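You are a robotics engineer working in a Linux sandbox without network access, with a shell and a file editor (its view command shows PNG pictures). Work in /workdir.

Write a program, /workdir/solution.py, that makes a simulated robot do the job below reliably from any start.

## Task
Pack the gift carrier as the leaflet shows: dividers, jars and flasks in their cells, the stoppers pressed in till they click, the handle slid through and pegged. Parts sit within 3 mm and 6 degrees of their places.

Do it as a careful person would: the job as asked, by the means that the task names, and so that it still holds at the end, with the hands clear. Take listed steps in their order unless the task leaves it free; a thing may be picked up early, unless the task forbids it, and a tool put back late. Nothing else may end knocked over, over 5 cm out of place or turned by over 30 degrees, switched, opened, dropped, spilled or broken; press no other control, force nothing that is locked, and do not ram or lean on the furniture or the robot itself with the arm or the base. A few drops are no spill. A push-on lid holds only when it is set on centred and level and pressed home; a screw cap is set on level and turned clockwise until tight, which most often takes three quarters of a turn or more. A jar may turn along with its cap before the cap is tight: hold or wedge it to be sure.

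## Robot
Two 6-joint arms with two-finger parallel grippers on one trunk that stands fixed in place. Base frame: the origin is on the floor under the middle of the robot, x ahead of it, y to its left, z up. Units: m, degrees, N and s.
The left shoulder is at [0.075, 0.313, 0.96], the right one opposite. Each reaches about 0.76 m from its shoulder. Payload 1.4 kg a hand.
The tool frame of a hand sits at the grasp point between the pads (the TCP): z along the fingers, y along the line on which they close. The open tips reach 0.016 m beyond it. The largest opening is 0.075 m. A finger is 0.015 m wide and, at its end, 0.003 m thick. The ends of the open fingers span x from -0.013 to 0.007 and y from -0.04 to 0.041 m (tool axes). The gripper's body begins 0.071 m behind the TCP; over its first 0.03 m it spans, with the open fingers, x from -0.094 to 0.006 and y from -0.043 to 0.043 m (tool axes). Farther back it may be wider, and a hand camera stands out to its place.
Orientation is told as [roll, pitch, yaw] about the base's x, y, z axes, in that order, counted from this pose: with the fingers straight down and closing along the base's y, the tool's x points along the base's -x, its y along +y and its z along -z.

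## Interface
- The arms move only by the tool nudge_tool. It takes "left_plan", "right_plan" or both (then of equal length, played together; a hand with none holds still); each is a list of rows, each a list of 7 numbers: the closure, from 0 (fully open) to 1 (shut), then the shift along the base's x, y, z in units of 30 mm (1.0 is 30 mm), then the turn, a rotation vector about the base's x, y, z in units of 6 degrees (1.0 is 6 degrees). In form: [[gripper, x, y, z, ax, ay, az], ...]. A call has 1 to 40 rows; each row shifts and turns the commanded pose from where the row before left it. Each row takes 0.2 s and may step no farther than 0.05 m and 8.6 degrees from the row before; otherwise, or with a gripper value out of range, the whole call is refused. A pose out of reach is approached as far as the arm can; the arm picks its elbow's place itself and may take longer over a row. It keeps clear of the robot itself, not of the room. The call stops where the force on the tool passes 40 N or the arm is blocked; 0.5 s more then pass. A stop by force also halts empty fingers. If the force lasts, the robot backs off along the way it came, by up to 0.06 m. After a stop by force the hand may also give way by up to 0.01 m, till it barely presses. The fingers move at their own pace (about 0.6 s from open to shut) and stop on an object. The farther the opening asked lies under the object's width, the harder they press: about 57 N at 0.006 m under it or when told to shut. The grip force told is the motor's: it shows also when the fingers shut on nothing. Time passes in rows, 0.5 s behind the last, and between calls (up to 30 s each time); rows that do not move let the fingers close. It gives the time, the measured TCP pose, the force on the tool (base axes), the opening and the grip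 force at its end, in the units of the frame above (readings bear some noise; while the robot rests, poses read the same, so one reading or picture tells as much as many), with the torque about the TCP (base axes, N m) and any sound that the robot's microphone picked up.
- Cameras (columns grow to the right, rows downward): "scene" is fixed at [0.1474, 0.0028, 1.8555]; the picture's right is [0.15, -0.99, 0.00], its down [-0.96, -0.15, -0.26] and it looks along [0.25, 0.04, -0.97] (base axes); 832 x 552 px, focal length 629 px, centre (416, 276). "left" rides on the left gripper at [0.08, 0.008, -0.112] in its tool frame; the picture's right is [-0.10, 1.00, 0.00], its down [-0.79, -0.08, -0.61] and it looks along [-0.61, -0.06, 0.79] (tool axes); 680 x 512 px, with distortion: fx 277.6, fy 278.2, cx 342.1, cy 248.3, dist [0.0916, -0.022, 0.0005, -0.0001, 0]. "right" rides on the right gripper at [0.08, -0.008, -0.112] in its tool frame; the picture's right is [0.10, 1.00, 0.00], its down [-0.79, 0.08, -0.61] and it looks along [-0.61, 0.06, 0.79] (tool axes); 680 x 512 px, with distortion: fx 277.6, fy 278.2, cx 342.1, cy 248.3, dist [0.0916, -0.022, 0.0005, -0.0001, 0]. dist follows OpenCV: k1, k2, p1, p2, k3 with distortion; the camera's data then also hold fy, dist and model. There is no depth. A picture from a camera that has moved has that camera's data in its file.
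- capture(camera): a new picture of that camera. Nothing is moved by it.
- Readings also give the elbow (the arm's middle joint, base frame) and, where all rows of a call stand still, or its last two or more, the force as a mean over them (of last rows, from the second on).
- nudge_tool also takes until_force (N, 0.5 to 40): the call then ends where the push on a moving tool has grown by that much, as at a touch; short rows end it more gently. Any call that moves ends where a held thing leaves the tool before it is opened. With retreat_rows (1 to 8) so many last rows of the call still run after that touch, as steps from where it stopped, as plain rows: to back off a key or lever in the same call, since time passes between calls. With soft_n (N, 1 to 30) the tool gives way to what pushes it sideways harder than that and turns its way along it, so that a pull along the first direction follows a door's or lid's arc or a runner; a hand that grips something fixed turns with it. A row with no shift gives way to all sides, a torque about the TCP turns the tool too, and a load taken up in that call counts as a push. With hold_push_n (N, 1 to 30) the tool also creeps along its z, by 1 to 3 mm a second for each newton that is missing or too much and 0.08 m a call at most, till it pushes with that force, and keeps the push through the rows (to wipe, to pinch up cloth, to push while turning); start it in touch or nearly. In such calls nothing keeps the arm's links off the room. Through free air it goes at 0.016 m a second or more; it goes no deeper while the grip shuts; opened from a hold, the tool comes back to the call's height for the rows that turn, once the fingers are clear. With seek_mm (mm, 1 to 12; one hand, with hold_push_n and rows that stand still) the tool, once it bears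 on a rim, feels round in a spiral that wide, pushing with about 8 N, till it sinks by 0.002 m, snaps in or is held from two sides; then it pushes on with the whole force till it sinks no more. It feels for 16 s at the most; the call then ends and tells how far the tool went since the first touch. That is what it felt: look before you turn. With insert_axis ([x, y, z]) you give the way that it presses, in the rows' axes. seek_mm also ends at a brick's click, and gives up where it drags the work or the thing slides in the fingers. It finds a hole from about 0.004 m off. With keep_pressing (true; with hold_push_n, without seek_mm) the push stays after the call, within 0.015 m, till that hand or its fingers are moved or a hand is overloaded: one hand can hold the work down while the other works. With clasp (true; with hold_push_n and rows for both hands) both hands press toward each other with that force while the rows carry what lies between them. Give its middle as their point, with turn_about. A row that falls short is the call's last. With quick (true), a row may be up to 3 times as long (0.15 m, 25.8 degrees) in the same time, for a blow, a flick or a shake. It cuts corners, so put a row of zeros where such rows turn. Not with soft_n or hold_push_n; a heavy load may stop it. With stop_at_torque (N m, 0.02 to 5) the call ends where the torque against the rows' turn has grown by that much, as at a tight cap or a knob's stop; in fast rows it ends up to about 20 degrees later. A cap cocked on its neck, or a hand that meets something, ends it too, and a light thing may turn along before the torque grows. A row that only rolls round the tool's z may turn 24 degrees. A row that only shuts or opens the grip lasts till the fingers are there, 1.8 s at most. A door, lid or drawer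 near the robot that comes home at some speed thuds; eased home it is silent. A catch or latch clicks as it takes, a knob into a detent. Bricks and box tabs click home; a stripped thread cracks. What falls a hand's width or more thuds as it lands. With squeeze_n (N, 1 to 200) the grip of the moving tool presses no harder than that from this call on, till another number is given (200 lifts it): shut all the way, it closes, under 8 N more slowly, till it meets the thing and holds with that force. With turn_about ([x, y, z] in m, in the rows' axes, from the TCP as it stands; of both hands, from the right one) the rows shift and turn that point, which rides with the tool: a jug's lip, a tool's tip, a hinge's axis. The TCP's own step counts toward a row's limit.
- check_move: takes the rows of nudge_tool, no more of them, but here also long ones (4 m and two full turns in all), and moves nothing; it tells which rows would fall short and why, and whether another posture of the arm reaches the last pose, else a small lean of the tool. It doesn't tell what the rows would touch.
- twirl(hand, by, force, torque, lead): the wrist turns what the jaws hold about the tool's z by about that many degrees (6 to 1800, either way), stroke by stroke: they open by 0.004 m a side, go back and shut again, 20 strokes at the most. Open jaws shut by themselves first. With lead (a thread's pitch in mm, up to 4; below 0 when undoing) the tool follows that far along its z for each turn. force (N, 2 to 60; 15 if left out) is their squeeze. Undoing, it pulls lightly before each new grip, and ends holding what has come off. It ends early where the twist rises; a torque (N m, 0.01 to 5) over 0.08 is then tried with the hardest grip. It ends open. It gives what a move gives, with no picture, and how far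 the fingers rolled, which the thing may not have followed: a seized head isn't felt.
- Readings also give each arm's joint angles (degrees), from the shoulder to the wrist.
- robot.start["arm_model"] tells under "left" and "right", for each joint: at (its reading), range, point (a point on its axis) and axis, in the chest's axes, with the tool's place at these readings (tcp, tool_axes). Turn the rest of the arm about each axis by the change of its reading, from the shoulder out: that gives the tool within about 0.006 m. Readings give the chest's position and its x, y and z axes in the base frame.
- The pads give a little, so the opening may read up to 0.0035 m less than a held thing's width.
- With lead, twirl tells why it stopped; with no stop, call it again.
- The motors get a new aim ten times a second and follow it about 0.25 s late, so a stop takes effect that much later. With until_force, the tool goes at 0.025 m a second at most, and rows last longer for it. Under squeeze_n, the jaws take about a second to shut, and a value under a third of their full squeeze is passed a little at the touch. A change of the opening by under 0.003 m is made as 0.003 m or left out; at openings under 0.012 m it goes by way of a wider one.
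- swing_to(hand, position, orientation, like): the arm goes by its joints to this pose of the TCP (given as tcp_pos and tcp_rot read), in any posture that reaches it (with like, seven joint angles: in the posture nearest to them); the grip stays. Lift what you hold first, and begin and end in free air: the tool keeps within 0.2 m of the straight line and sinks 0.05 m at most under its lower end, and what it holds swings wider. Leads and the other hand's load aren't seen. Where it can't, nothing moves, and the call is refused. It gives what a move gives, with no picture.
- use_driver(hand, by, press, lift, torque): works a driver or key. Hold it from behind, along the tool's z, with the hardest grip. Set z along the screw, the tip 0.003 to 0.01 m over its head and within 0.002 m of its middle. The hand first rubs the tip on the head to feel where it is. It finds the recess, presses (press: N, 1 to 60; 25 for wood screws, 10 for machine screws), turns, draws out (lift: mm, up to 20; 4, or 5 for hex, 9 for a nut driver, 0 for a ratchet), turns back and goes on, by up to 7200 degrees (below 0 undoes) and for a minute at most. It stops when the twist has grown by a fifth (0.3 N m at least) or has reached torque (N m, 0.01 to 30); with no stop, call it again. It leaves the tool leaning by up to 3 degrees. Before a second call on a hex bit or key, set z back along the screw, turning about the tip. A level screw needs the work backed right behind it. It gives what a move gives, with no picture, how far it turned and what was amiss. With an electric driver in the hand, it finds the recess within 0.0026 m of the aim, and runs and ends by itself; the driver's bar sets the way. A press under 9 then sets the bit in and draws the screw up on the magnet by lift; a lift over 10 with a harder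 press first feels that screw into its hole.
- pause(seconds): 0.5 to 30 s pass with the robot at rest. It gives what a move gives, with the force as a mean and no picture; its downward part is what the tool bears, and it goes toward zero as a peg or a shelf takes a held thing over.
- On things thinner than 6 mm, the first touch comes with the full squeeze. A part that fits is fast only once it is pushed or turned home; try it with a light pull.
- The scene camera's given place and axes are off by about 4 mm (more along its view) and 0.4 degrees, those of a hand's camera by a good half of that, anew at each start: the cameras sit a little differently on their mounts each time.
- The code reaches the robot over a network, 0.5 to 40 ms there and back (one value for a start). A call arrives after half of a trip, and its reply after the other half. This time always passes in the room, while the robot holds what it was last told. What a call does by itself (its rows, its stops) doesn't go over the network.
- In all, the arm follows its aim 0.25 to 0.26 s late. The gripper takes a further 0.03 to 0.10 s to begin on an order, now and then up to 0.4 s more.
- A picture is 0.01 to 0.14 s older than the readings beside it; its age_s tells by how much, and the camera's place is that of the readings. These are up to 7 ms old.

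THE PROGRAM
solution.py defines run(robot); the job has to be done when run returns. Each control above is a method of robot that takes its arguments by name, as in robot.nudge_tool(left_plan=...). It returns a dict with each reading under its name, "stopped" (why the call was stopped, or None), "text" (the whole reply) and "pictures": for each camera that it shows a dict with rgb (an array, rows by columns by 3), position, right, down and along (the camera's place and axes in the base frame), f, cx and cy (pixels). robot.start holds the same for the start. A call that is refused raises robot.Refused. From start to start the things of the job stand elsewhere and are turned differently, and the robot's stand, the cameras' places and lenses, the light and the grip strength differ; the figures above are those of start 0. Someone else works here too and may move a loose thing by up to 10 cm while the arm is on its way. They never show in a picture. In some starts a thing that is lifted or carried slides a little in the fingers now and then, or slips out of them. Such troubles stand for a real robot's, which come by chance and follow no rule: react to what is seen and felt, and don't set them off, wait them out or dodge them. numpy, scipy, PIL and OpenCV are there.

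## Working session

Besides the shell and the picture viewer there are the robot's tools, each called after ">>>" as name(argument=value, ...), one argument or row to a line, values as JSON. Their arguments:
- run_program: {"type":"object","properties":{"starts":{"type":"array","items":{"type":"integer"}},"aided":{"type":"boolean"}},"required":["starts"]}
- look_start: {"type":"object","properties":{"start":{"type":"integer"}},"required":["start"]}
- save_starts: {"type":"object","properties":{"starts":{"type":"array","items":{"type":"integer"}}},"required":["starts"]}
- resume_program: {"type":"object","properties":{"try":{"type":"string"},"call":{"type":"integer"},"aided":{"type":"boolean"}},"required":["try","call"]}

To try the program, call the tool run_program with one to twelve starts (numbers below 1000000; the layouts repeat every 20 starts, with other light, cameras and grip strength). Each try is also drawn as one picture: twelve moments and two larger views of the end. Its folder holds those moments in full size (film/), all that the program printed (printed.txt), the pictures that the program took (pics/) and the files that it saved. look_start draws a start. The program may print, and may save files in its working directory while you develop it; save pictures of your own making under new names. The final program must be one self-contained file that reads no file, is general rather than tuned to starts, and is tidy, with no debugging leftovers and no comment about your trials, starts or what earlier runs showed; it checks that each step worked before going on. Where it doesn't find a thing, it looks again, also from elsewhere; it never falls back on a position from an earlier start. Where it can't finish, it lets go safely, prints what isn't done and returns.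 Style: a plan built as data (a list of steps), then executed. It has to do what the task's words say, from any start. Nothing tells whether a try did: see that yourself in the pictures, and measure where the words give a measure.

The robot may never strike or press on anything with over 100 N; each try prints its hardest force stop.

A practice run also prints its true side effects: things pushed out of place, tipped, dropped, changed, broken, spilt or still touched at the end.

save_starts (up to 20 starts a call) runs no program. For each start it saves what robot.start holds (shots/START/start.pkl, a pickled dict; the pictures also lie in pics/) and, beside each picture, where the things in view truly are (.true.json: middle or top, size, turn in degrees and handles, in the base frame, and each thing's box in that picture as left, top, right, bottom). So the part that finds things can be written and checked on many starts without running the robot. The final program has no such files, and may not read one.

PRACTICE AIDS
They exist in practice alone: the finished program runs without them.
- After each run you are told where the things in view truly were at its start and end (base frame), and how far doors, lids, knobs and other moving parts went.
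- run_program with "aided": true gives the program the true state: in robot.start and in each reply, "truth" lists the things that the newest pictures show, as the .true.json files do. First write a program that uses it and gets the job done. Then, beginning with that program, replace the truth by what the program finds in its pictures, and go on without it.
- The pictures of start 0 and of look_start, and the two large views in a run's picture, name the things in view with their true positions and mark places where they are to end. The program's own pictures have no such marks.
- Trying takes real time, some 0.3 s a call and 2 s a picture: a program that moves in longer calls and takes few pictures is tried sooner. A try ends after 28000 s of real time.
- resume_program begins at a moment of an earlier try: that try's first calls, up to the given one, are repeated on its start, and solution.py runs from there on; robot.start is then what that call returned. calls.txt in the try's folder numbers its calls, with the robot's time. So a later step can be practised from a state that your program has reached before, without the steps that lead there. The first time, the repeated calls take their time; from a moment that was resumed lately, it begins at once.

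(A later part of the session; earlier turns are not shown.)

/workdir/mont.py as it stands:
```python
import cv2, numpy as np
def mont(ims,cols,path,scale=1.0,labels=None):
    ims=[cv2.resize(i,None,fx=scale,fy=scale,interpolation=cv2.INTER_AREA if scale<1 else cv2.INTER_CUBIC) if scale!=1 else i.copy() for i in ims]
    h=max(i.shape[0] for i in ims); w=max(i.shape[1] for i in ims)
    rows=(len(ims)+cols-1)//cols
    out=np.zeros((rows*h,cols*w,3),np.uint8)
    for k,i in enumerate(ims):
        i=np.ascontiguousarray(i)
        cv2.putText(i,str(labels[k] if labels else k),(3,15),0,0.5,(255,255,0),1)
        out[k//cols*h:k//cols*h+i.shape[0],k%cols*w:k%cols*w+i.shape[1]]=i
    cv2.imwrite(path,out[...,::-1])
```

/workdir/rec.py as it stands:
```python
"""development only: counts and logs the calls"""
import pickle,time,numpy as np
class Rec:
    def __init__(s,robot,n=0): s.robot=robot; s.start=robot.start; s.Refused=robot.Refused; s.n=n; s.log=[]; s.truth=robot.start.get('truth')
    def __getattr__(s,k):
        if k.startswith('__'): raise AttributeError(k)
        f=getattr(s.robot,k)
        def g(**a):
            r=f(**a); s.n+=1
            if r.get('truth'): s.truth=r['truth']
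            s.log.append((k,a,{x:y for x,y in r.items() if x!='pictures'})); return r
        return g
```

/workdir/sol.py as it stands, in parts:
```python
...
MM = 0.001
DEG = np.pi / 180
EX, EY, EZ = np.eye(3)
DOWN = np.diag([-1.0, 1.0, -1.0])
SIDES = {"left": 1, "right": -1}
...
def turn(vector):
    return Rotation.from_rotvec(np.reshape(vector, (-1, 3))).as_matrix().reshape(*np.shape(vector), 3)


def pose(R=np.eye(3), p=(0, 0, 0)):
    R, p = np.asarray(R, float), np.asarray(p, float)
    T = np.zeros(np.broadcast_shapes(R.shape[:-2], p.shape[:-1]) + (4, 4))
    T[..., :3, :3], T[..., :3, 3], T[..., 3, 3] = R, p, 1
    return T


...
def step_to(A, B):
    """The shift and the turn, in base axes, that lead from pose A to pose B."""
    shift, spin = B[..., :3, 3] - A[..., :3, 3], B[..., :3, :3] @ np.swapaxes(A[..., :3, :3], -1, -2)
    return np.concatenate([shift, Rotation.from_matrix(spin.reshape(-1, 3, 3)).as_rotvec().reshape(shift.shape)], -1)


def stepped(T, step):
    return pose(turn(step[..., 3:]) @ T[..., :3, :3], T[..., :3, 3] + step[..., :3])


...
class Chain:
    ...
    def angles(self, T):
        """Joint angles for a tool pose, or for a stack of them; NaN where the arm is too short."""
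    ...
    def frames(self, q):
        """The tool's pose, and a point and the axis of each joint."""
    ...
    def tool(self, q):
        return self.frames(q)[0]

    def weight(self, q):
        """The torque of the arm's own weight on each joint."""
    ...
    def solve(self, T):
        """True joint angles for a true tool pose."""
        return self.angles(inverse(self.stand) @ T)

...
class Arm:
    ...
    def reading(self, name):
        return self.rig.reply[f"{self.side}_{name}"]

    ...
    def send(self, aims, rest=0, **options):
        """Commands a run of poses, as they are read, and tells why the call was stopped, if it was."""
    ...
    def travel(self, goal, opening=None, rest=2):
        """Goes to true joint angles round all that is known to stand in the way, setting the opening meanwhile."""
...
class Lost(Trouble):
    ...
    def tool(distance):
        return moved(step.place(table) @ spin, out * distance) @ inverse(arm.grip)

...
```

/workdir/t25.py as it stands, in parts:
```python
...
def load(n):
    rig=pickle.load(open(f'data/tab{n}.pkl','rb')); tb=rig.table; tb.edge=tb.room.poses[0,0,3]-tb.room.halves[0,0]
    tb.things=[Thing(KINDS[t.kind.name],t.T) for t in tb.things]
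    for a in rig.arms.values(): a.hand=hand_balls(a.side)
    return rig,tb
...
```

View /workdir/v/m.png

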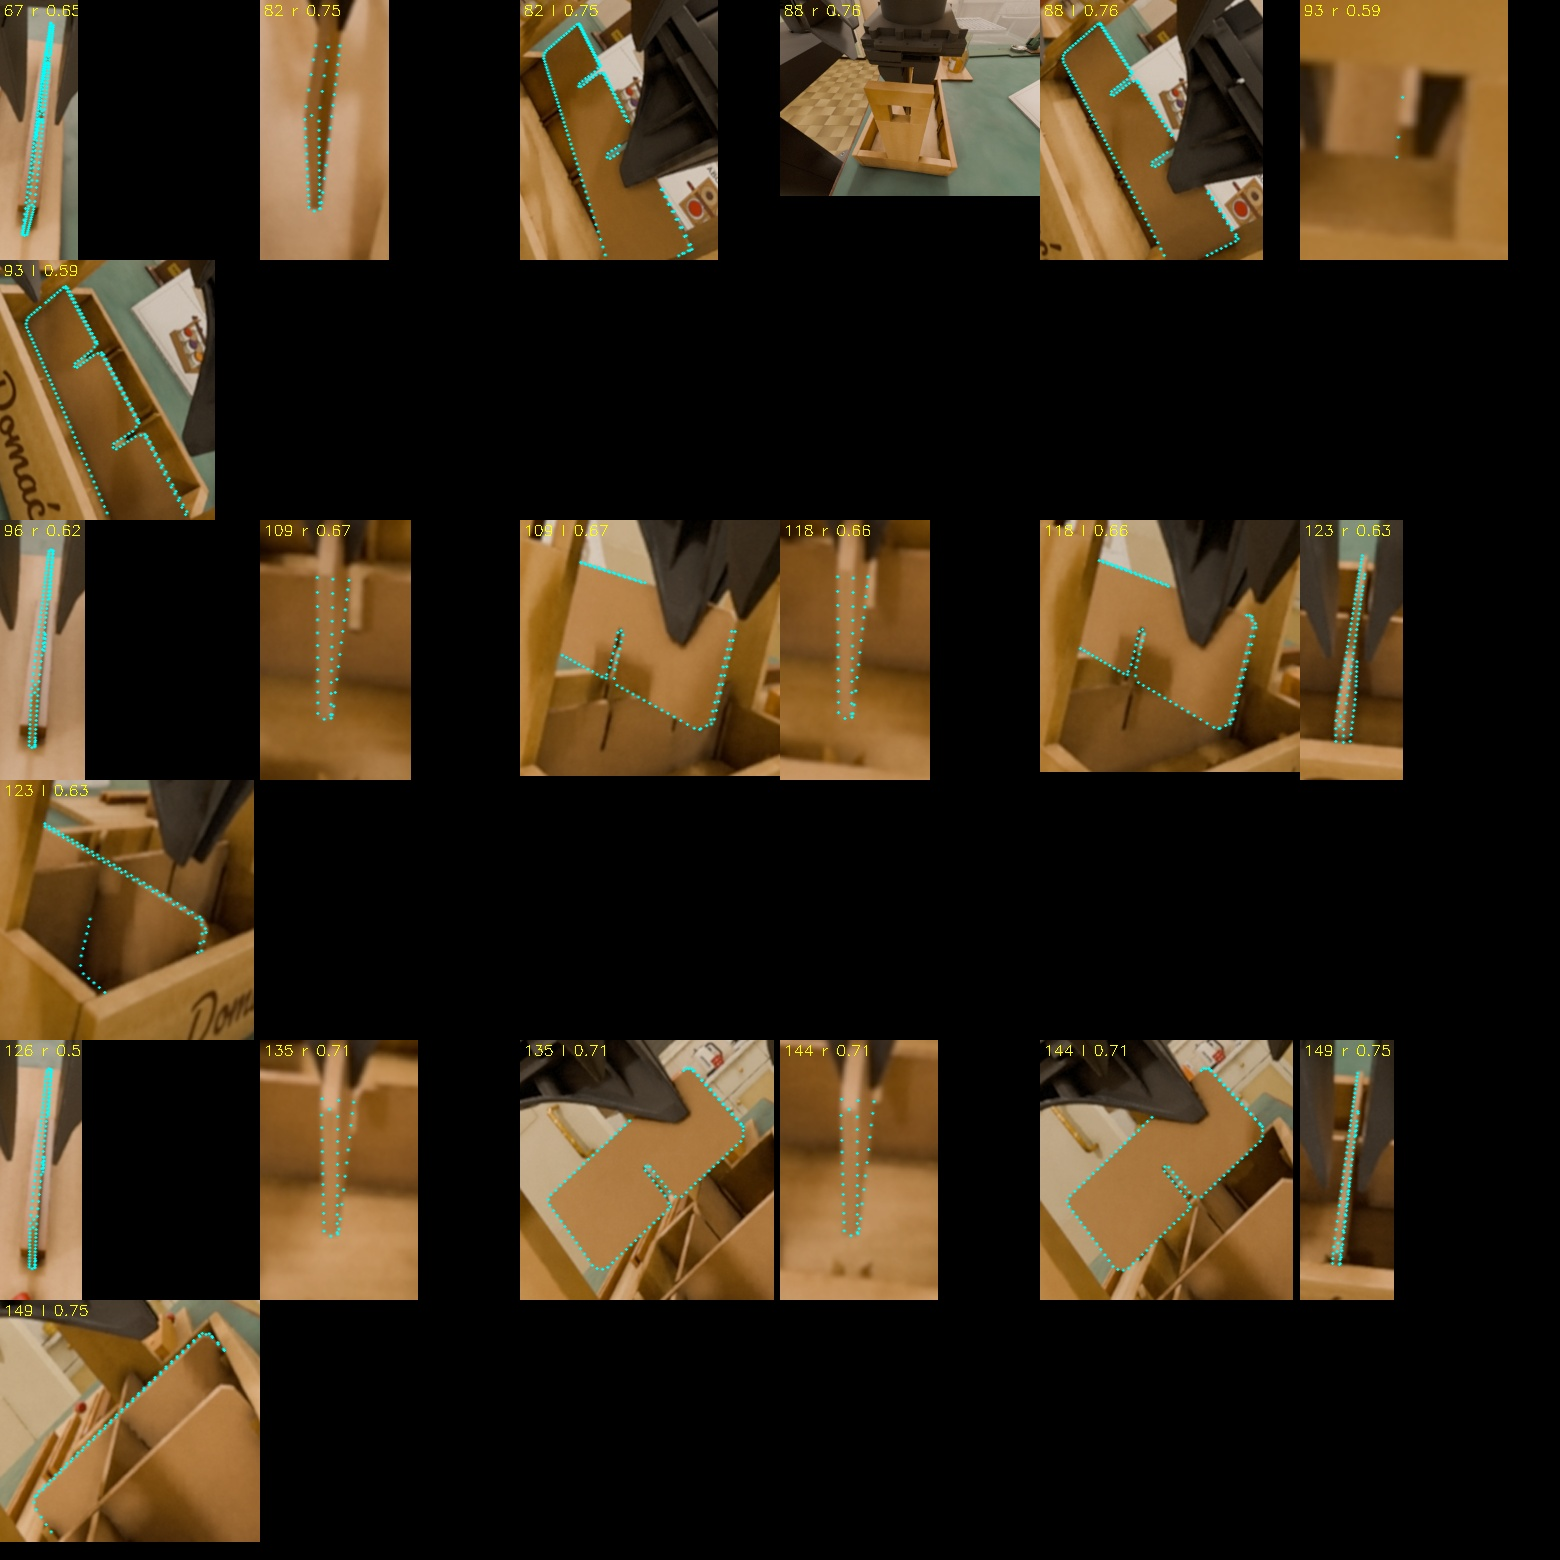

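```bash
cd /workdir; cat > t28.py <<'E'
from harness import *
import sys
np.set_printoptions(precision=2,suppress=True,linewidth=200)
d=sys.argv[1]; rig,_,_=pickle.load(open(d+'/ck0.pkl','rb')); L=pickle.load(open(d+'/log.pkl','rb')); prev={}
for l in L:
    c=rig.arms[l['side']].chain; qa=c.angles(l['aim']); qr=c.angles(l['read']); q0=c.angles(l['a0'])
    if l['n']>int(sys.argv[2]) and l['side']=='right':
        print(l['n'],len(l['aims']),'daim',((qa-q0)/DEG).clip(-9,9),'dq',((qr-prev[l['side']])/DEG).clip(-9,9),'aim-read',(qa-qr)/DEG)
    prev[l['side']]=qr
E
python t28.py runs/010_start8 64
```

```text
66 14 daim [-9.    9.   -9.    9.   -2.85 -9.  ] dq [-9.    8.81 -9.    9.   -2.25 -9.  ] aim-read [ 0.09  0.18 -0.18  0.51 -0.26 -0.39]
68 3 daim [ 0.16  2.6   0.15 -1.99  0.05  0.03] dq [ 0.23  1.95  1.25 -2.11 -0.02  0.09] aim-read [ 0.02  0.83 -1.28  0.63 -0.19 -0.46]
69 2 daim [-0.05  0.65 -0.94  0.3   0.01 -0.05] dq [-0.03  0.65 -0.7   0.05  0.   -0.03] aim-read [ 0.01  0.83 -1.52  0.88 -0.19 -0.47]
70 3 daim [ 0.27  0.9   3.19 -4.12 -0.02  0.27] dq [ 0.24  0.62  3.31 -3.83  0.    0.03] aim-read [ 0.03  1.11 -1.64  0.59 -0.21 -0.23]
71 2 daim [ 0.01  0.5  -0.81  0.3  -0.    0.01] dq [-0.    0.57 -0.87  0.01 -0.02 -0.07] aim-read [ 0.05  1.04 -1.58  0.88 -0.2  -0.15]
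72 2 daim [ 0.01 -0.53  1.02 -0.48 -0.    0.01] dq [ 0.02 -0.31  1.81 -0.6  -0.02  0.  ] aim-read [ 0.04  0.82 -2.37  1.   -0.18 -0.14]
73 2 daim [ 0.    1.22 -3.3   2.08 -0.    0.  ] dq [ 0.01  0.68 -3.27  1.29 -0.02  0.07] aim-read [ 0.04  1.36 -2.4   1.79 -0.15 -0.2 ]
74 2 daim [ 0.01 -1.49  3.43 -1.95 -0.    0.01] dq [-0.   -0.45  2.53 -0.68  0.03 -0.07] aim-read [ 0.05  0.33 -1.5   0.52 -0.19 -0.12]
75 2 daim [-0.    1.16 -2.97  1.81  0.   -0.  ] dq [-0.    0.23 -2.16  0.54 -0.02 -0.03] aim-read [ 0.05  1.26 -2.32  1.79 -0.17 -0.09]
76 2 daim [ 0.01 -1.31  3.14 -1.82 -0.    0.01] dq [ 0.04 -0.67  2.91 -0.85  0.01  0.07] aim-read [ 0.02  0.61 -2.08  0.82 -0.18 -0.15]
77 0 daim [0. 0. 0. 0. 0. 0.] dq [ 0.02  0.23 -1.13  0.31 -0.05 -0.02] aim-read [ 0.    0.38 -0.95  0.51 -0.13 -0.14]
78 5 daim [ 0.    1.81 -9.    9.   -0.    0.  ] dq [ 0.06  0.22 -9.    8.89  0.03 -0.03] aim-read [-0.06  1.97 -3.71  2.49 -0.17 -0.1 ]
79 31 daim [ 9.   -9.    9.   -9.   -3.63  9.  ] dq [ 9.   -9.    9.   -9.   -4.41  9.  ] aim-read [-0.09  0.04  0.18  0.13  0.61 -0.53]
83 12 daim [-1.43  1.65 -0.9   0.49  2.81 -9.  ] dq [-1.42  1.08  0.17  0.09  2.96 -9.  ] aim-read [-0.1   0.61 -0.88  0.53  0.46 -0.84]
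84 2 daim [-0.07  0.58 -0.78  0.45  0.49 -0.81] dq [-0.02  0.81 -1.11  0.58  0.04 -0.74] aim-read [-0.15  0.38 -0.55  0.4   0.91 -0.92]
85 2 daim [ 0.11 -0.15  0.2  -0.06 -0.01  0.11] dq [ 0.05  0.17 -0.32  0.3   0.01 -0.06] aim-read [-0.1   0.06 -0.03  0.05  0.89 -0.75]
86 2 daim [ 0.06 -0.14  0.18 -0.05 -0.01  0.06] dq [ 0.12 -0.05  0.02  0.03 -0.    0.02] aim-read [-0.15 -0.03  0.13 -0.03  0.88 -0.7 ]
89 9 daim [ 0.44  1.47  5.6  -7.57 -0.63  0.25] dq [ 0.21  0.95  6.18 -7.49  0.21 -0.05] aim-read [ 0.08  0.48 -0.45 -0.1   0.05 -0.4 ]
90 0 daim [0. 0. 0. 0. 0. 0.] dq [ 0.05  0.04 -0.02 -0.02 -0.01  0.05] aim-read [ 0.03  0.44 -0.43 -0.08  0.05 -0.45]
91 6 daim [-0.5  -3.67 -4.04  7.78  0.04 -0.5 ] dq [-0.22 -3.09 -3.61  6.79 -0.04 -0.22] aim-read [-0.25 -0.14 -0.86  0.9   0.14 -0.72]
95 15 daim [-9.   -2.98  6.94  0.26  8.34 -9.  ] dq [-9.   -3.74  6.75  0.57  8.9  -9.  ] aim-read [ 0.19  0.63 -0.67  0.59 -0.43 -0.4 ]
97 3 daim [ 0.61  2.14  1.68 -3.78 -0.01  0.83] dq [ 0.82  2.36  1.08 -2.75  0.04  0.33] aim-read [-0.02  0.41 -0.07 -0.44 -0.47  0.09]
98 2 daim [-0.2   0.51 -0.25 -0.21  0.01 -0.21] dq [-0.24  0.6  -0.14 -0.16 -0.08 -0.02] aim-read [ 0.02  0.32 -0.18 -0.49 -0.39 -0.1 ]
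99 2 daim [ 0.04  0.13 -0.4   0.27 -0.    0.05] dq [ 0.1   0.12 -0.09 -0.03 -0.    0.  ] aim-read [-0.04  0.33 -0.5  -0.19 -0.39 -0.05]
100 2 daim [-0.03  0.05 -0.35  0.31  0.   -0.03] dq [-0.09 -0.07 -0.36 -0.07  0.06  0.03] aim-read [ 0.02  0.44 -0.49  0.19 -0.45 -0.12]
101 2 daim [ 0.02 -0.24  0.48 -0.24 -0.    0.02] dq [-0.    0.01  0.28  0.02  0.03 -0.08] aim-read [ 0.05  0.19 -0.29 -0.07 -0.48 -0.02]
102 3 daim [ 0.69  1.72  2.16 -4.04 -0.01  0.71] dq [ 0.59  1.64  1.74 -3.58 -0.03  0.43] aim-read [ 0.14  0.27  0.13 -0.53 -0.45  0.26]
103 2 daim [ 0.13 -0.08  0.48 -0.44 -0.01  0.13] dq [ 0.17 -0.05  0.63 -0.62 -0.01  0.17] aim-read [ 0.1   0.24 -0.02 -0.35 -0.45  0.22]
104 0 daim [0. 0. 0. 0. 0. 0.] dq [ 0.1   0.05 -0.09  0.11 -0.2   0.17] aim-read [ 0.    0.19  0.08 -0.47 -0.25  0.05]
105 5 daim [ 0.   -2.86 -4.62  7.49 -0.    0.  ] dq [ 0.06 -2.36 -4.01  6.25 -0.22  0.17] aim-read [-0.05 -0.31 -0.53  0.77 -0.03 -0.12]
106 30 daim [ 9.    8.76 -9.    5.29 -9.    9.  ] dq [ 9.    7.75 -9.    5.23 -9.    9.  ] aim-read [-0.13  0.7  -0.83  0.84 -0.6  -0.53]
110 2 daim [ 0.25 -1.1   3.96 -3.44 -0.14 -0.21] dq [ 0.14 -0.31  2.84 -1.4  -0.39 -0.02] aim-read [-0.02 -0.1   0.29 -1.2  -0.35 -0.72]
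111 2 daim [ 0.06 -0.2  -0.02 -0.78 -0.33 -0.68] dq [ 0.08 -0.32  0.36 -1.25 -0.24 -0.77] aim-read [-0.04  0.02 -0.09 -0.73 -0.44 -0.63]
112 2 daim [-0.05 -0.14  0.1   0.03  0.01 -0.05] dq [-0.07 -0.05  0.12 -0.23 -0.01 -0.1 ] aim-read [-0.02 -0.07 -0.1  -0.47 -0.42 -0.57]
113 2 daim [ 0.01 -0.25  0.29 -0.04 -0.    0.01] dq [ 0.02 -0.13  0.52 -0.26  0.04 -0.05] aim-read [-0.03 -0.19 -0.33 -0.25 -0.46 -0.51]
114 2 daim [-0.02 -0.02 -0.33  0.35  0.   -0.02] dq [ 0.02  0.04 -0.16  0.12 -0.    0.02] aim-read [-0.06 -0.25 -0.49 -0.03 -0.46 -0.54]
115 2 daim [-0.03 -0.05 -0.22  0.26  0.01 -0.03] dq [-0.12 -0.05 -0.29 -0.03  0.02 -0.1 ] aim-read [ 0.03 -0.26 -0.42  0.27 -0.47 -0.47]
116 2 daim [ 0.05 -0.39  0.67 -0.28 -0.01  0.05] dq [ 0.11 -0.29  0.34  0.03 -0.06  0.02] aim-read [-0.02 -0.35 -0.09 -0.04 -0.42 -0.44]
119 14 daim [-0.13  2.91  8.54 -9.    0.15  0.63] dq [-0.2   2.07  8.96 -9.    0.05  0.14] aim-read [ 0.05  0.5  -0.51 -0.15 -0.33  0.05]
120 0 daim [0. 0. 0. 0. 0. 0.] dq [ 0.05  0.13 -0.11  0.07 -0.07  0.07] aim-read [-0.01  0.36 -0.4  -0.22 -0.26 -0.02]
121 6 daim [ 1.04 -4.1  -2.84  7.16 -0.17  1.05] dq [ 0.84 -3.62 -2.54  6.17  0.07  0.62] aim-read [ 0.2  -0.12 -0.69  0.77 -0.49  0.41]
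125 18 daim [-9.    7.82 -9.    9.    9.   -9.  ] dq [-9.    7.24 -9.    9.    9.   -9.  ] aim-read [-0.05  0.45 -0.44  0.4  -0.15 -0.74]
127 3 daim [ 0.26  1.16  3.08 -4.41 -0.02  0.39] dq [ 0.11  1.37  2.53 -3.29 -0.02 -0.07] aim-read [ 0.1   0.25  0.11 -0.72 -0.15 -0.28]
128 2 daim [ 0.04  0.83 -0.98  0.15 -0.    0.04] dq [ 0.04  0.94 -1.02 -0.12 -0.03  0.06] aim-read [ 0.1   0.14  0.15 -0.46 -0.12 -0.3 ]
129 3 daim [ 0.32  1.12  2.92 -4.08 -0.    0.32] dq [ 0.34  1.27  2.7  -3.68  0.04  0.  ] aim-read [ 0.09 -0.01  0.37 -0.86 -0.16  0.02]
130 0 daim [0. 0. 0. 0. 0. 0.] dq [ 0.03 -0.06  0.15 -0.2  -0.01  0.04] aim-read [ 0.06  0.05  0.22 -0.66 -0.15 -0.02]
131 5 daim [-0.   -1.52 -6.31  7.85 -0.   -0.  ] dq [-0.1  -1.27 -5.47  6.65 -0.01 -0.09] aim-read [ 0.16 -0.2  -0.63  0.54 -0.14  0.07]
132 29 daim [ 9. -9.  9. -9. -9.  9.] dq [ 9. -9.  9. -9. -9.  9.] aim-read [ 0.05  0.67 -0.76  0.58  0.37  0.49]
136 2 daim [ 0.23  0.03  1.96 -1.93  0.04  0.32] dq [ 0.29  0.27  1.53 -0.91 -0.01  0.49] aim-read [-0.01  0.43 -0.33 -0.44  0.42  0.33]
137 2 daim [ 0.36  0.31 -0.71  0.43 -0.04  0.36] dq [ 0.24  0.33 -0.79 -0.01  0.01  0.28] aim-read [ 0.11  0.41 -0.25 -0.    0.37  0.4 ]
138 2 daim [ 0.08 -0.45  0.8  -0.34 -0.01  0.08] dq [ 0.12 -0.08  0.63 -0.12  0.02  0.06] aim-read [ 0.08  0.04 -0.08 -0.23  0.34  0.42]
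139 2 daim [-0.01 -0.02 -0.27  0.29  0.   -0.01] dq [ 0.06  0.05 -0.06  0.09 -0.07  0.07] aim-read [ 0.01 -0.03 -0.29 -0.03  0.42  0.34]
140 2 daim [-0.03  0.01 -0.35  0.33  0.   -0.03] dq [-0.08 -0.08 -0.11 -0.02  0.06 -0.01] aim-read [ 0.07  0.07 -0.53  0.32  0.36  0.32]
141 2 daim [ 0.01 -0.12  0.05  0.07 -0.    0.01] dq [ 0.05  0.04 -0.12  0.08 -0.01  0.05] aim-read [ 0.03 -0.09 -0.36  0.31  0.37  0.29]
142 2 daim [-0.02 -0.15  0.14  0.01  0.   -0.02] dq [-0.08 -0.1   0.08  0.02  0.01 -0.08] aim-read [ 0.09 -0.14 -0.3   0.3   0.36  0.35]
145 14 daim [-0.12  3.71  7.77 -9.    0.3  -0.12] dq [-0.03  3.05  7.99 -9.    0.33  0.16] aim-read [ 0.01  0.52 -0.51 -0.21  0.33  0.07]
146 0 daim [0. 0. 0. 0. 0. 0.] dq [-0.07  0.09  0.03 -0.06  0.07  0.04] aim-read [ 0.08  0.43 -0.55 -0.15  0.26  0.03]
147 6 daim [ 0.45 -4.   -3.75  7.79 -0.03  0.45] dq [ 0.43 -3.36 -3.69  7.2  -0.01  0.14] aim-read [ 0.1  -0.22 -0.6   0.44  0.23  0.34]
```

```bash
cd /workdir; cat > t28.py <<'E'
from harness import *
import sys
np.set_printoptions(precision=2,suppress=True,linewidth=200)
for d in sys.argv[1:]:
  rig,_,_=pickle.load(open(d+'/ck0.pkl','rb')); L=pickle.load(open(d+'/log.pkl','rb'))
  for side in SIDES:
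    c=rig.arms[side].chain; E=[];W=[];Sg=[];V=[];Q=[]
    for l in L:
        if l['side']!=side or len(l['aims'])<5 or l['rest']<2 or l['held']: continue
        qa=c.angles(l['aims']); qr=c.angles(l['read'])
        E.append((qa[-1]-qr)/DEG); W.append(c.weight(qr)); v=(qa[-1]-qa[-4])/DEG; V.append(v); Q.append(qr/DEG)
    E,W,V,Q=map(np.array,(E,W,V,Q)); print(d,side,len(E))
    for j in range(6):
        ok=abs(V[:,j])>1.5; A=np.c_[np.sign(V[ok,j]),W[ok,j],np.ones(ok.sum())]; x=np.linalg.lstsq(A,E[ok,j],rcond=1e-3)[0]; r=E[ok,j]-A@x
        print('  J',j+1,ok.sum(),'band %.2f sag %.3f const %.2f'%tuple(x),'w range %.1f %.1f'%(W[:,j].min(),W[:,j].max()),'rms %.2f'%r.std(),r[:14])
E
python t28.py runs/010_start8 runs/010_start16
```

```text
runs/010_start8 left 14
  J 1 9 band 0.02 sag 0.000 const -0.01 w range 0.0 0.0 rms 0.10 [-0.1  -0.1  -0.13  0.04 -0.01  0.14  0.11 -0.08  0.12]
  J 2 9 band 0.10 sag -0.006 const 0.08 w range 1.2 10.2 rms 0.13 [-0.03 -0.12  0.27 -0.02 -0.06  0.18  0.04 -0.19 -0.07]
  J 3 12 band 0.08 sag -0.043 const 0.25 w range 3.6 6.0 rms 0.17 [ 0.23  0.06  0.08  0.11  0.28 -0.35 -0.16 -0.19  0.11 -0.08 -0.11  0.03]
  J 4 10 band 0.50 sag -0.232 const -0.08 w range -0.2 1.0 rms 0.18 [-0.08 -0.18  0.01 -0.06 -0.19  0.12  0.18  0.19  0.3  -0.28]
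  J 5 9 band 0.54 sag -0.607 const 0.07 w range -0.4 0.3 rms 0.16 [ 0.05 -0.11 -0.2   0.07 -0.06  0.2  -0.01 -0.21  0.27]
  J 6 13 band 0.55 sag 0.000 const -0.06 w range -0.0 0.0 rms 0.17 [-0.06 -0.1   0.07 -0.08 -0.01  0.07  0.17  0.21  0.12 -0.43 -0.13  0.27 -0.1 ]
runs/010_start8 right 20
  J 1 11 band 0.06 sag 0.000 const 0.04 w range 0.0 0.0 rms 0.18 [-0.03 -0.22 -0.3  -0.01  0.36 -0.09 -0.05  0.07  0.1   0.21 -0.03]
  J 2 16 band 0.14 sag 0.048 const -0.52 w range 1.2 13.0 rms 0.17 [ 0.29  0.06 -0.44 -0.13  0.06 -0.08 -0.09  0.04  0.25 -0.14  0.07 -0.07 -0.   -0.01]
  J 3 18 band 0.18 sag -0.179 const 0.82 w range 4.9 6.0 rms 0.43 [ 0.14  0.47  0.61  0.2   0.01  0.38  0.71  0.17  0.26 -0.19  0.29 -0.74  0.14 -0.55]
  J 4 14 band 0.43 sag 0.058 const 0.15 w range -0.2 0.8 rms 0.26 [-0.17  0.38  0.02 -0.21 -0.1  -0.13  0.14 -0.49  0.51 -0.08  0.31  0.17 -0.19 -0.16]
  J 5 8 band 0.38 sag -1.313 const 0.00 w range -0.3 0.4 rms 0.20 [ 0.11  0.12  0.09 -0.47  0.1   0.11  0.14 -0.18]
  J 6 14 band 0.50 sag 0.000 const 0.02 w range -0.0 0.0 rms 0.16 [-0.05  0.03  0.01 -0.3   0.02  0.32 -0.03 -0.05  0.12 -0.16  0.16  0.09  0.08 -0.25]
runs/010_start16 left 13
  J 1 7 band -0.05 sag 0.000 const -0.15 w range 0.0 0.0 rms 0.38 [ 0.11 -0.65  0.29  0.29 -0.5   0.07  0.39]
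  J 2 10 band 0.18 sag 0.102 const -0.76 w range 1.2 10.2 rms 0.28 [-0.12 -0.68  0.01  0.04 -0.13 -0.01  0.35  0.35  0.22 -0.03]
  J 3 11 band 0.36 sag 0.165 const -1.07 w range 4.6 6.0 rms 0.57 [-0.16  0.95  0.47  0.05  0.55 -0.99 -0.3   0.57 -0.59 -0.58  0.02]
  J 4 8 band 0.59 sag -0.002 const 0.08 w range -0.2 0.8 rms 0.40 [-0.3  -0.72 -0.02 -0.22  0.69  0.09  0.35  0.13]
  J 5 7 band 0.54 sag -0.543 const -0.02 w range -0.4 0.3 rms 0.08 [-0.06  0.09 -0.12 -0.1   0.06  0.07  0.06]
  J 6 11 band 0.54 sag 0.000 const -0.15 w range -0.0 0.0 rms 0.42 [ 0.07  0.03 -0.94  0.19  0.49 -0.58  0.1   0.36 -0.17  0.52 -0.08]
runs/010_start16 right 13
  J 1 9 band -0.09 sag 0.000 const 0.07 w range 0.0 0.0 rms 0.20 [-0.08  0.2  -0.13  0.32 -0.22 -0.34  0.02  0.21  0.  ]
  J 2 9 band 0.03 sag 0.041 const -0.38 w range 1.2 12.5 rms 0.29 [-0.02  0.14 -0.06  0.11  0.14 -0.68  0.2  -0.23  0.41]
  J 3 10 band 0.03 sag 0.317 const -1.60 w range 4.9 6.0 rms 0.44 [-0.3  -0.07 -0.09 -0.18 -0.23  1.2   0.01 -0.26  0.32 -0.41]
  J 4 5 band 0.01 sag 2.324 const -0.08 w range -0.2 0.8 rms 0.04 [ 0.01 -0.05  0.04  0.04 -0.04]
  J 5 6 band 0.51 sag -0.571 const -0.07 w range -0.3 0.4 rms 0.13 [ 0.23 -0.08 -0.08  0.04  0.08 -0.19]
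  J 6 11 band 0.59 sag 0.000 const 0.03 w range -0.0 0.0 rms 0.26 [ 0.06 -0.1   0.55 -0.14  0.11 -0.37 -0.27 -0.12  0.28  0.22 -0.24]
```

```bash
cd /workdir; cat > e1.py <<'E'
arm=rig.arms['right']; c=arm.chain; out=[]; rng=np.random.default_rng(1)
for P,tilt in (([.40,-.12,1.0],15),([.52,-.28,.89],5)):
    T=pose(turn(-EY*tilt*DEG)@turn(EZ*DEG*20)@DOWN,P); arm.travel(c.solve(T),0.03)
    def rec(tag): out.append((tag,c.angles(arm.aim),c.angles(arm.read),np.array(arm.reading('joint angles')),rig.reply['time'],arm.reading('ft_force')))
    rec('t'); arm.send([],1); rec('w'); arm.send([],3); rec('w'); q0=c.angles(arm.aim); d=np.zeros(6)
    for i in range(36):
        d=0.7*d+rng.normal(size=6)*np.array([.3,.5,.6,.9,.9,.9])*DEG
        arm.send([c.tool(q0+d)],i%3); rec('s%d'%(i%3))
        if i%2: arm.send([],1); rec('w')
pickle.dump(out,open('e1.pkl','wb'))
E
echo '{"ck":"/workdir/runs/010_start8/ck0.pkl","script":"/workdir/e1.py"}' > cfg.json; sed -n 60,68p runs/010_start8/calls.txt
```

```text
60 137.2 s nudge_tool
61 141.9 s nudge_tool
62 143.2 s nudge_tool
63 145.3 s nudge_tool
64 145.3 s capture
65 145.4 s capture
66 149.3 s nudge_tool
67 149.4 s capture
68 150.9 s nudge_tool
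```

>>> resume_program(
  try="010_start8",
  call=65,
)

```text
start 8: the program ran to its end; ended at 248 s after 114 calls; force stops 0; side effects: none; picture: runs/011_start8/film.png
truly, at the start (base frame, m): gift carrier middle [0.465, 0.037, 0.846], turned -116.0 degrees; long card divider middle [0.603, -0.276, 0.798], turned -95.0 degrees; carrier handle middle [0.453, -0.263, 0.787], turned -95.0 degrees; small ajvar jar middle [0.474, 0.244, 0.818], turned 162.0 degrees; brandy flask middle [0.552, 0.408, 0.827], turned 159.0 degrees; small plum butter jar middle [0.468, 0.408, 0.818], turned -90.0 degrees; brandy flask middle [0.568, 0.32, 0.827], turned -90.0 degrees; small apricot jar middle [0.468, 0.32, 0.818], turned -90.0 degrees; brandy flask middle [0.568, 0.232, 0.827], turned -90.0 degrees; short card divider middle [0.553, -0.272, 0.798], turned -95.0 degrees; handle peg middle [0.377, -0.348, 0.777], turned -15.0 degrees; short card divider middle [0.505, -0.267, 0.798], turned -95.0 degrees; handle peg middle [0.551, -0.367, 0.777], turned -146.0 degrees; flask stopper middle [0.34, 0.26, 0.773], turned 114.0 degrees; flask stopper middle [0.381, 0.463, 0.773], turned 140.0 degrees; flask stopper middle [0.349, 0.362, 0.783], turned -114.0 degrees
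truly, at the end (base frame, m): gift carrier middle [0.412, 0.031, 0.846], turned -95.0 degrees; long card divider middle [0.603, -0.276, 0.798], turned -95.0 degrees; carrier handle middle [0.453, -0.263, 0.787], turned -95.0 degrees; small ajvar jar middle [0.474, 0.244, 0.818], turned 162.0 degrees; brandy flask middle [0.552, 0.408, 0.827], turned 159.0 degrees; small plum butter jar middle [0.468, 0.408, 0.818], turned -90.0 degrees; brandy flask middle [0.568, 0.32, 0.827], turned -90.0 degrees; small apricot jar middle [0.468, 0.32, 0.818], turned -90.0 degrees; brandy flask middle [0.568, 0.232, 0.827], turned -90.0 degrees; short card divider middle [0.553, -0.272, 0.798], turned -95.0 degrees; short card divider middle [0.505, -0.267, 0.798], turned -95.0 degrees; handle peg middle [0.551, -0.367, 0.777], turned -146.0 degrees; flask stopper middle [0.34, 0.26, 0.773], turned 114.0 degrees; flask stopper middle [0.381, 0.463, 0.773], turned 140.0 degrees; flask stopper middle [0.349, 0.362, 0.783], turned -114.0 degrees; divider board middle [0.493, -0.266, 0.778], turned -95.0 degrees
```

```bash
cd /workdir; cat > t29.py <<'E'
from dev import *
O=pickle.load(open('runs/011_start8/e1.pkl','rb')); n=len(O)//2
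for part in (O[:n],O[n:]):
    A=np.array([o[1] for o in part])/DEG; Q=np.array([o[2] for o in part])/DEG; tag=[o[0] for o in part]
    print('q',Q[0])
    for t in ('t','s0','s1','s2'):
        k=[i for i in range(1,len(tag)) if tag[i]=='w' and tag[i-1]==t]; print(' creep after',t,np.sqrt(np.mean([(Q[i]-Q[i-1])**2 for i in k],axis=0)))
    for j in range(6):
        best=None
        for b in np.arange(0,1,.02):
            for s in np.arange(-1,1,.02):
                r=[Q[i,j]-np.clip(Q[i-1,j],A[i,j]-s-b,A[i,j]-s+b) for i in range(2,len(A)) if tag[i]!='w']; e=np.std(r)+abs(np.mean(r))
                if best is None or e<best[0]: best=(e,b,s)
        print(' J',j+1,'rms %.3f band %.2f sag %.2f'%best)
    for i in range(0,22): print(tag[i].ljust(3),A[i]-A[max(i-1,0)],Q[i]-Q[max(i-1,0)],A[i]-Q[i],part[i][5])
E
python t29.py
```

```text
q [ 29.49 -68.27  59.77  83.16  -6.8    8.88]
 creep after t [0.   0.01 0.01 0.02 0.03 0.1 ]
 creep after s0 [0.03 0.04 0.15 0.09 0.12 0.04]
 creep after s1 [0.06 0.01 0.04 0.1  0.07 0.06]
 creep after s2 [0.01 0.01 0.02 0.02 0.04 0.04]
 J 1 rms 0.098 band 0.02 sag 0.00
 J 2 rms 0.167 band 0.20 sag -0.10
 J 3 rms 0.301 band 0.12 sag -0.02
 J 4 rms 0.217 band 0.52 sag -0.14
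 J 5 rms 0.136 band 0.48 sag -0.04
 J 6 rms 0.100 band 0.48 sag -0.02
t   [0. 0. 0. 0. 0. 0.] [0. 0. 0. 0. 0. 0.] [ 0.09 -0.35 -0.08  0.47 -0.51  0.53] [5.7, 5.0, 2.4]
w   [0. 0. 0. 0. 0. 0.] [ 0.    0.01 -0.01  0.02 -0.03  0.1 ] [ 0.09 -0.36 -0.06  0.46 -0.48  0.43] [4.6, 3.6, 1.6]
w   [0. 0. 0. 0. 0. 0.] [-0.01 -0.01  0.02 -0.01  0.   -0.01] [ 0.11 -0.35 -0.08  0.47 -0.49  0.44] [4.5, 3.2, 1.0]
s0  [ 0.1   0.41  0.2  -1.17  0.81  0.4 ] [ 0.13  0.11 -0.08  0.06  0.15  0.23] [ 0.08 -0.05  0.2  -0.77  0.18  0.62] [-2.4, -2.5, -0.9]
s1  [-0.19  0.17  0.16  0.62 -0.22  0.37] [ 0.02  0.04  0.57 -0.12 -0.15  0.82] [-0.14  0.08 -0.21 -0.04  0.1   0.17] [-2.2, -2.2, -1.6]
w   [0. 0. 0. 0. 0. 0.] [-0.1   0.01 -0.02 -0.01  0.1  -0.  ] [-0.04  0.07 -0.19 -0.03  0.    0.18] [-2.9, -1.9, -1.7]
s2  [-0.19 -0.25 -0.4   0.71 -0.14 -0.5 ] [-0.24 -0.14 -0.14  0.07 -0.02 -0.05] [ 0.01 -0.05 -0.45  0.61 -0.11 -0.27] [-0.6, 1.0, -2.7]
s0  [-0.15 -0.23  0.02 -0.29  1.03  0.82] [-0.18  0.05 -0.35  0.11  0.54  0.1 ] [ 0.04 -0.32 -0.08  0.2   0.37  0.45] [-1.8, -0.2, -3.8]
w   [0. 0. 0. 0. 0. 0.] [-0.01 -0.01 -0.01  0.    0.1  -0.01] [ 0.05 -0.31 -0.08  0.2   0.27  0.46] [-0.2, 0.1, -2.6]
s1  [-0.68 -0.97 -0.1  -0.34 -0.25 -0.13] [-0.5  -1.21  0.22 -0.09 -0.22  0.04] [-0.13 -0.07 -0.4  -0.05  0.24  0.29] [5.4, 3.9, 2.0]
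s2  [ 0.97 -0.29 -0.19  1.98  0.21  0.31] [ 0.63 -0.27 -0.23  1.58  0.26  0.18] [ 0.21 -0.1  -0.36  0.35  0.19  0.41] [-1.4, -1.8, -3.0]
w   [0. 0. 0. 0. 0. 0.] [ 0.01 -0.02  0.    0.02 -0.    0.01] [ 0.2  -0.08 -0.36  0.33  0.2   0.41] [-0.9, -1.0, -2.1]
s0  [-0.11 -0.47  0.19 -0.35 -1.54 -1.  ] [ 0.14 -0.31  0.12 -0.06 -0.84 -0.07] [-0.05 -0.24 -0.28  0.05 -0.5  -0.52] [2.7, 1.0, -0.2]
s1  [ 0.06  0.02 -0.02 -0.26  0.06 -0.54] [ 0.19  0.   -0.21  0.11 -0.28 -0.49] [-0.19 -0.22 -0.1  -0.33 -0.16 -0.58] [3.8, 1.6, 1.4]
w   [0. 0. 0. 0. 0. 0.] [-0.01 -0.01  0.02 -0.01  0.   -0.01] [-0.17 -0.21 -0.11 -0.32 -0.17 -0.56] [4.5, 1.3, 1.9]
s2  [ 0.24  0.93  0.23 -1.    0.67 -0.37] [ 0.03  0.17  0.58 -1.12  0.18 -0.47] [ 0.04  0.55 -0.46 -0.2   0.32 -0.46] [-0.4, -1.2, 1.4]
s0  [ 0.25 -0.33  0.52  0.02 -1.31 -0.09] [ 0.2   0.1   0.31 -0.06 -0.39 -0.17] [ 0.09  0.12 -0.25 -0.13 -0.6  -0.39] [2.8, 0.6, 1.9]
w   [0. 0. 0. 0. 0. 0.] [ 0.06 -0.02  0.21 -0.05 -0.2   0.06] [ 0.03  0.14 -0.46 -0.07 -0.4  -0.45] [3.0, 1.9, 2.4]
s1  [-0.07  0.44 -0.77 -0.97  0.38 -0.2 ] [-0.14  0.33 -0.84 -0.62  0.06 -0.19] [ 0.1   0.26 -0.39 -0.42 -0.08 -0.46] [-3.2, -2.6, -0.6]
s2  [ 0.    0.55 -0.94  0.55  1.19  0.01] [ 0.09  0.96 -1.48 -0.01  0.8   0.05] [ 0.02 -0.16  0.14  0.15  0.31 -0.5 ] [-5.2, -2.8, -3.4]
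w   [0. 0. 0. 0. 0. 0.] [0. 0. 0. 0. 0. 0.] [ 0.02 -0.16  0.14  0.15  0.31 -0.5 ] [-5.6, -2.4, -2.3]
s0  [-0.31  0.38  0.48  0.96 -0.58 -1.06] [-0.19  0.46  0.18  0.72 -0.08 -0.98] [-0.1  -0.23  0.44  0.39 -0.19 -0.58] [-5.3, -4.0, -4.2]
q [  3.73 -39.66  37.79  84.45  -1.   -15.06]
 creep after t [0.01 0.12 0.21 0.19 0.04 0.1 ]
 creep after s0 [0.08 0.15 0.46 0.37 0.07 0.15]
 creep after s1 [0.01 0.06 0.1  0.09 0.06 0.01]
 creep after s2 [0.01 0.07 0.11 0.08 0.01 0.01]
 J 1 rms 0.069 band 0.04 sag -0.02
 J 2 rms 0.169 band 0.26 sag 0.10
 J 3 rms 0.438 band 0.12 sag -0.62
 J 4 rms 0.254 band 0.48 sag 0.30
 J 5 rms 0.117 band 0.50 sag 0.10
 J 6 rms 0.115 band 0.48 sag 0.00
t   [0. 0. 0. 0. 0. 0.] [0. 0. 0. 0. 0. 0.] [-0.12  0.64 -0.73  0.42  0.48 -0.74] [-8.1, -1.4, -1.8]
w   [0. 0. 0. 0. 0. 0.] [-0.01 -0.12  0.21 -0.19  0.04 -0.1 ] [-0.11  0.76 -0.94  0.61  0.44 -0.63] [-8.7, -0.2, -1.1]
w   [0. 0. 0. 0. 0. 0.] [0. 0. 0. 0. 0. 0.] [-0.11  0.76 -0.94  0.61  0.44 -0.63] [-6.4, -0.6, -1.0]
s0  [-0.13 -0.1  -0.2   0.05 -0.26  0.68] [-0.15  0.4  -1.16  0.54 -0.05  0.06] [-0.1   0.26  0.02  0.12  0.22 -0.01] [-9.7, -0.8, -0.4]
s1  [-0.06 -0.04 -0.34 -0.49 -1.06  0.26] [-0.01  0.1   0.36 -0.06 -0.43  0.07] [-0.14  0.12 -0.68 -0.31 -0.41  0.19] [0.6, 0.4, -1.5]
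w   [0. 0. 0. 0. 0. 0.] [-0.    0.04 -0.06  0.03  0.   -0.  ] [-0.14  0.08 -0.61 -0.34 -0.41  0.19] [2.1, 0.6, -1.5]
s2  [-0.29 -0.33  0.38  0.49  0.04 -2.1 ] [-0.27 -0.1   0.06 -0.05 -0.   -1.46] [-0.15 -0.14 -0.3   0.2  -0.37 -0.45] [-1.3, 0.2, -1.8]
s0  [ 0.27  0.27 -0.8   0.68 -0.25 -0.67] [ 0.16  0.1  -0.53  0.27 -0.1  -0.44] [-0.04  0.03 -0.56  0.61 -0.51 -0.68] [-3.8, -0.5, -2.0]
w   [0. 0. 0. 0. 0. 0.] [-0.02 -0.15  0.09  0.06  0.02 -0.12] [-0.02  0.18 -0.65  0.55 -0.52 -0.56] [-3.2, 0.0, -1.8]
s1  [ 0.09 -0.03  0.41 -1.66  2.09  0.  ] [ 0.11  0.2  -0.73 -0.32  1.05 -0.34] [-0.03 -0.05  0.49 -0.8   0.52 -0.21] [-8.4, -0.6, -1.9]
s2  [-0.43  0.38 -0.05  0.57 -0.47  0.49] [-0.45  0.33  0.32  0.17 -0.05  0.01] [-0.01 -0.    0.12 -0.4   0.1   0.26] [3.1, 0.4, 1.2]
w   [0. 0. 0. 0. 0. 0.] [-0.    0.14 -0.23  0.19 -0.03 -0.01] [-0.01 -0.15  0.36 -0.58  0.13  0.27] [2.0, 0.3, 2.5]
s0  [ 0.24 -0.42  0.59 -0.31 -0.81  0.47] [ 0.12 -0.23  1.08 -0.37 -0.18  0.2 ] [ 0.11 -0.34 -0.14 -0.52 -0.5   0.53] [9.8, 0.6, 0.8]
s1  [ 0.23 -0.03 -0.51  0.76 -1.37 -0.67] [ 0.22 -0.11 -0.13 -0.04 -1.59 -0.  ] [ 0.12 -0.26 -0.52  0.28 -0.28 -0.13] [1.2, -0.9, -2.6]
w   [0. 0. 0. 0. 0. 0.] [ 0.01 -0.01 -0.02  0.   -0.1   0.01] [ 0.11 -0.25 -0.5   0.27 -0.18 -0.14] [1.8, 0.0, -1.8]
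s2  [ 0.04 -0.59  0.17 -0.07  1.44 -0.36] [ 0.07 -0.59 -0.11 -0.02  0.76 -0.09] [ 0.07 -0.25 -0.21  0.21  0.49 -0.42] [5.5, 0.5, -1.3]
s0  [-0.17  0.43 -1.37  2.79 -0.43 -0.09] [-0.17  0.04 -0.89  1.89  0.01 -0.21] [ 0.07  0.14 -0.69  1.11  0.05 -0.3 ] [-1.0, 0.6, -1.8]
w   [0. 0. 0. 0. 0. 0.] [ 0.04 -0.05  0.05  0.5  -0.06  0.02] [ 0.03  0.19 -0.74  0.61  0.11 -0.32] [-3.7, -0.1, -2.4]
s1  [ 0.32  0.12 -0.55 -0.27  1.1   0.19] [ 0.3   0.04 -1.05  0.05  0.61  0.05] [ 0.06  0.27 -0.24  0.28  0.59 -0.17] [-9.9, -1.9, -0.9]
s2  [-0.12  0.35  0.14 -0.36  0.18 -0.07] [-0.03  0.3   0.23  0.09  0.01 -0.05] [-0.04  0.31 -0.34 -0.18  0.75 -0.19] [0.9, 0.3, 1.0]
w   [0. 0. 0. 0. 0. 0.] [ 0.   -0.    0.03 -0.02  0.    0.  ] [-0.04  0.32 -0.37 -0.15  0.75 -0.19] [-0.4, 0.6, 2.3]
s0  [-0.41 -0.11  0.12  0.25  0.07  1.26] [-0.34 -0.07  0.31 -0.04  0.18  0.65] [-0.11  0.27 -0.56  0.14  0.65  0.41] [2.0, 0.2, 1.5]
```

```bash
cd /workdir; cat > e1.py <<'E'
arm=rig.arms['right']; c=arm.chain; out=[]; rng=np.random.default_rng(1)
FR=np.array([0.05,0.25,0.3,0.5,0.5,0.48])*DEG; st=dict(pull=np.zeros(6),sag=np.zeros(6))
def drive(path,rest):
    w=np.array([c.angles(arm.read),*path]); aims=[]
    for a,b in zip(w,w[1:]):
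        st['pull']=np.clip(st['pull']+(b-a)/(0.08*DEG),-1,1); aims.append(c.tool(b+st['sag']+FR*st['pull']))
    arm.send(aims,rest); st['sag']=st['sag']+0.5*(w[-1]-c.angles(arm.read))
    out.append((st['tag'],w[0],w[-1],c.angles(arm.aim),c.angles(arm.read),step_to(arm.read,c.tool(w[-1])),st['pull']))
for P,tilt in (([.40,-.12,1.0],15),([.52,-.28,.89],5)):
    T=pose(turn(-EY*tilt*DEG)@turn(EZ*DEG*20)@DOWN,P); arm.travel(c.solve(T),0.03); R=arm.read
    for i in range(15):
        rows=(2,4,7)[i%3]; goal=stepped(R,rng.normal(size=6)*np.repeat([3*MM,.7*DEG],3)); g=c.angles(goal)
        for k in range(4):
            q=c.angles(arm.read); st['tag']=(rows,k); h=g
            if k==3:
                tool,pts,ax=c.frames(q); h=q+np.r_[np.linalg.solve(np.cross(ax,tool[:3,3]-pts)[:3].T,(goal-tool)[:3,3]),0,0,0]
            drive(np.linspace(q,h,rows+1)[1:],1)
pickle.dump(out,open('e1.pkl','wb'))
E
cat > t29.py <<'E'
from dev import *
O=pickle.load(open(sorted(glob.glob('runs/*/e1.pkl'))[-1],'rb')); n=len(O)//2
for part in (O[:n],O[n:]):
    for t in sorted({o[0] for o in part}):
        S=[o for o in part if o[0]==t]; print(t,'cart',np.sqrt(np.mean([(o[5]*U)**2 for o in S],0)),'joint',np.sqrt(np.mean([((o[2]-o[4])/DEG)**2 for o in S],0)),'over',np.mean([(o[4]-o[2])*np.sign(o[2]-o[1])/DEG for o in S],0))
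E
```

```text
(no output)
```

>>> resume_program(
  try="010_start8",
  call=65,
)

```text
start 8: the program ran to its end; ended at 343 s after 122 calls; force stops 0; side effects: none; picture: runs/012_start8/film.png
truly, at the start (base frame, m): gift carrier middle [0.465, 0.037, 0.846], turned -116.0 degrees; long card divider middle [0.603, -0.276, 0.798], turned -95.0 degrees; carrier handle middle [0.453, -0.263, 0.787], turned -95.0 degrees; small ajvar jar middle [0.474, 0.244, 0.818], turned 162.0 degrees; brandy flask middle [0.552, 0.408, 0.827], turned 159.0 degrees; small plum butter jar middle [0.468, 0.408, 0.818], turned -90.0 degrees; brandy flask middle [0.568, 0.32, 0.827], turned -90.0 degrees; small apricot jar middle [0.468, 0.32, 0.818], turned -90.0 degrees; brandy flask middle [0.568, 0.232, 0.827], turned -90.0 degrees; short card divider middle [0.553, -0.272, 0.798], turned -95.0 degrees; handle peg middle [0.377, -0.348, 0.777], turned -15.0 degrees; short card divider middle [0.505, -0.267, 0.798], turned -95.0 degrees; handle peg middle [0.551, -0.367, 0.777], turned -146.0 degrees; flask stopper middle [0.34, 0.26, 0.773], turned 114.0 degrees; flask stopper middle [0.381, 0.463, 0.773], turned 140.0 degrees; flask stopper middle [0.349, 0.362, 0.783], turned -114.0 degrees
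truly, at the end (base frame, m): gift carrier middle [0.412, 0.031, 0.846], turned -95.0 degrees; long card divider middle [0.603, -0.276, 0.798], turned -95.0 degrees; carrier handle middle [0.453, -0.263, 0.787], turned -95.0 degrees; small ajvar jar middle [0.474, 0.244, 0.818], turned 162.0 degrees; brandy flask middle [0.552, 0.408, 0.827], turned 159.0 degrees; small plum butter jar middle [0.468, 0.408, 0.818], turned -90.0 degrees; brandy flask middle [0.568, 0.32, 0.827], turned -90.0 degrees; small apricot jar middle [0.468, 0.32, 0.818], turned -90.0 degrees; brandy flask middle [0.568, 0.232, 0.827], turned -90.0 degrees; short card divider middle [0.553, -0.272, 0.798], turned -95.0 degrees; short card divider middle [0.505, -0.267, 0.798], turned -95.0 degrees; handle peg middle [0.551, -0.367, 0.777], turned -146.0 degrees; flask stopper middle [0.34, 0.26, 0.773], turned 114.0 degrees; flask stopper middle [0.381, 0.463, 0.773], turned 140.0 degrees; flask stopper middle [0.349, 0.362, 0.783], turned -114.0 degrees; divider board middle [0.493, -0.266, 0.778], turned -95.0 degrees
```

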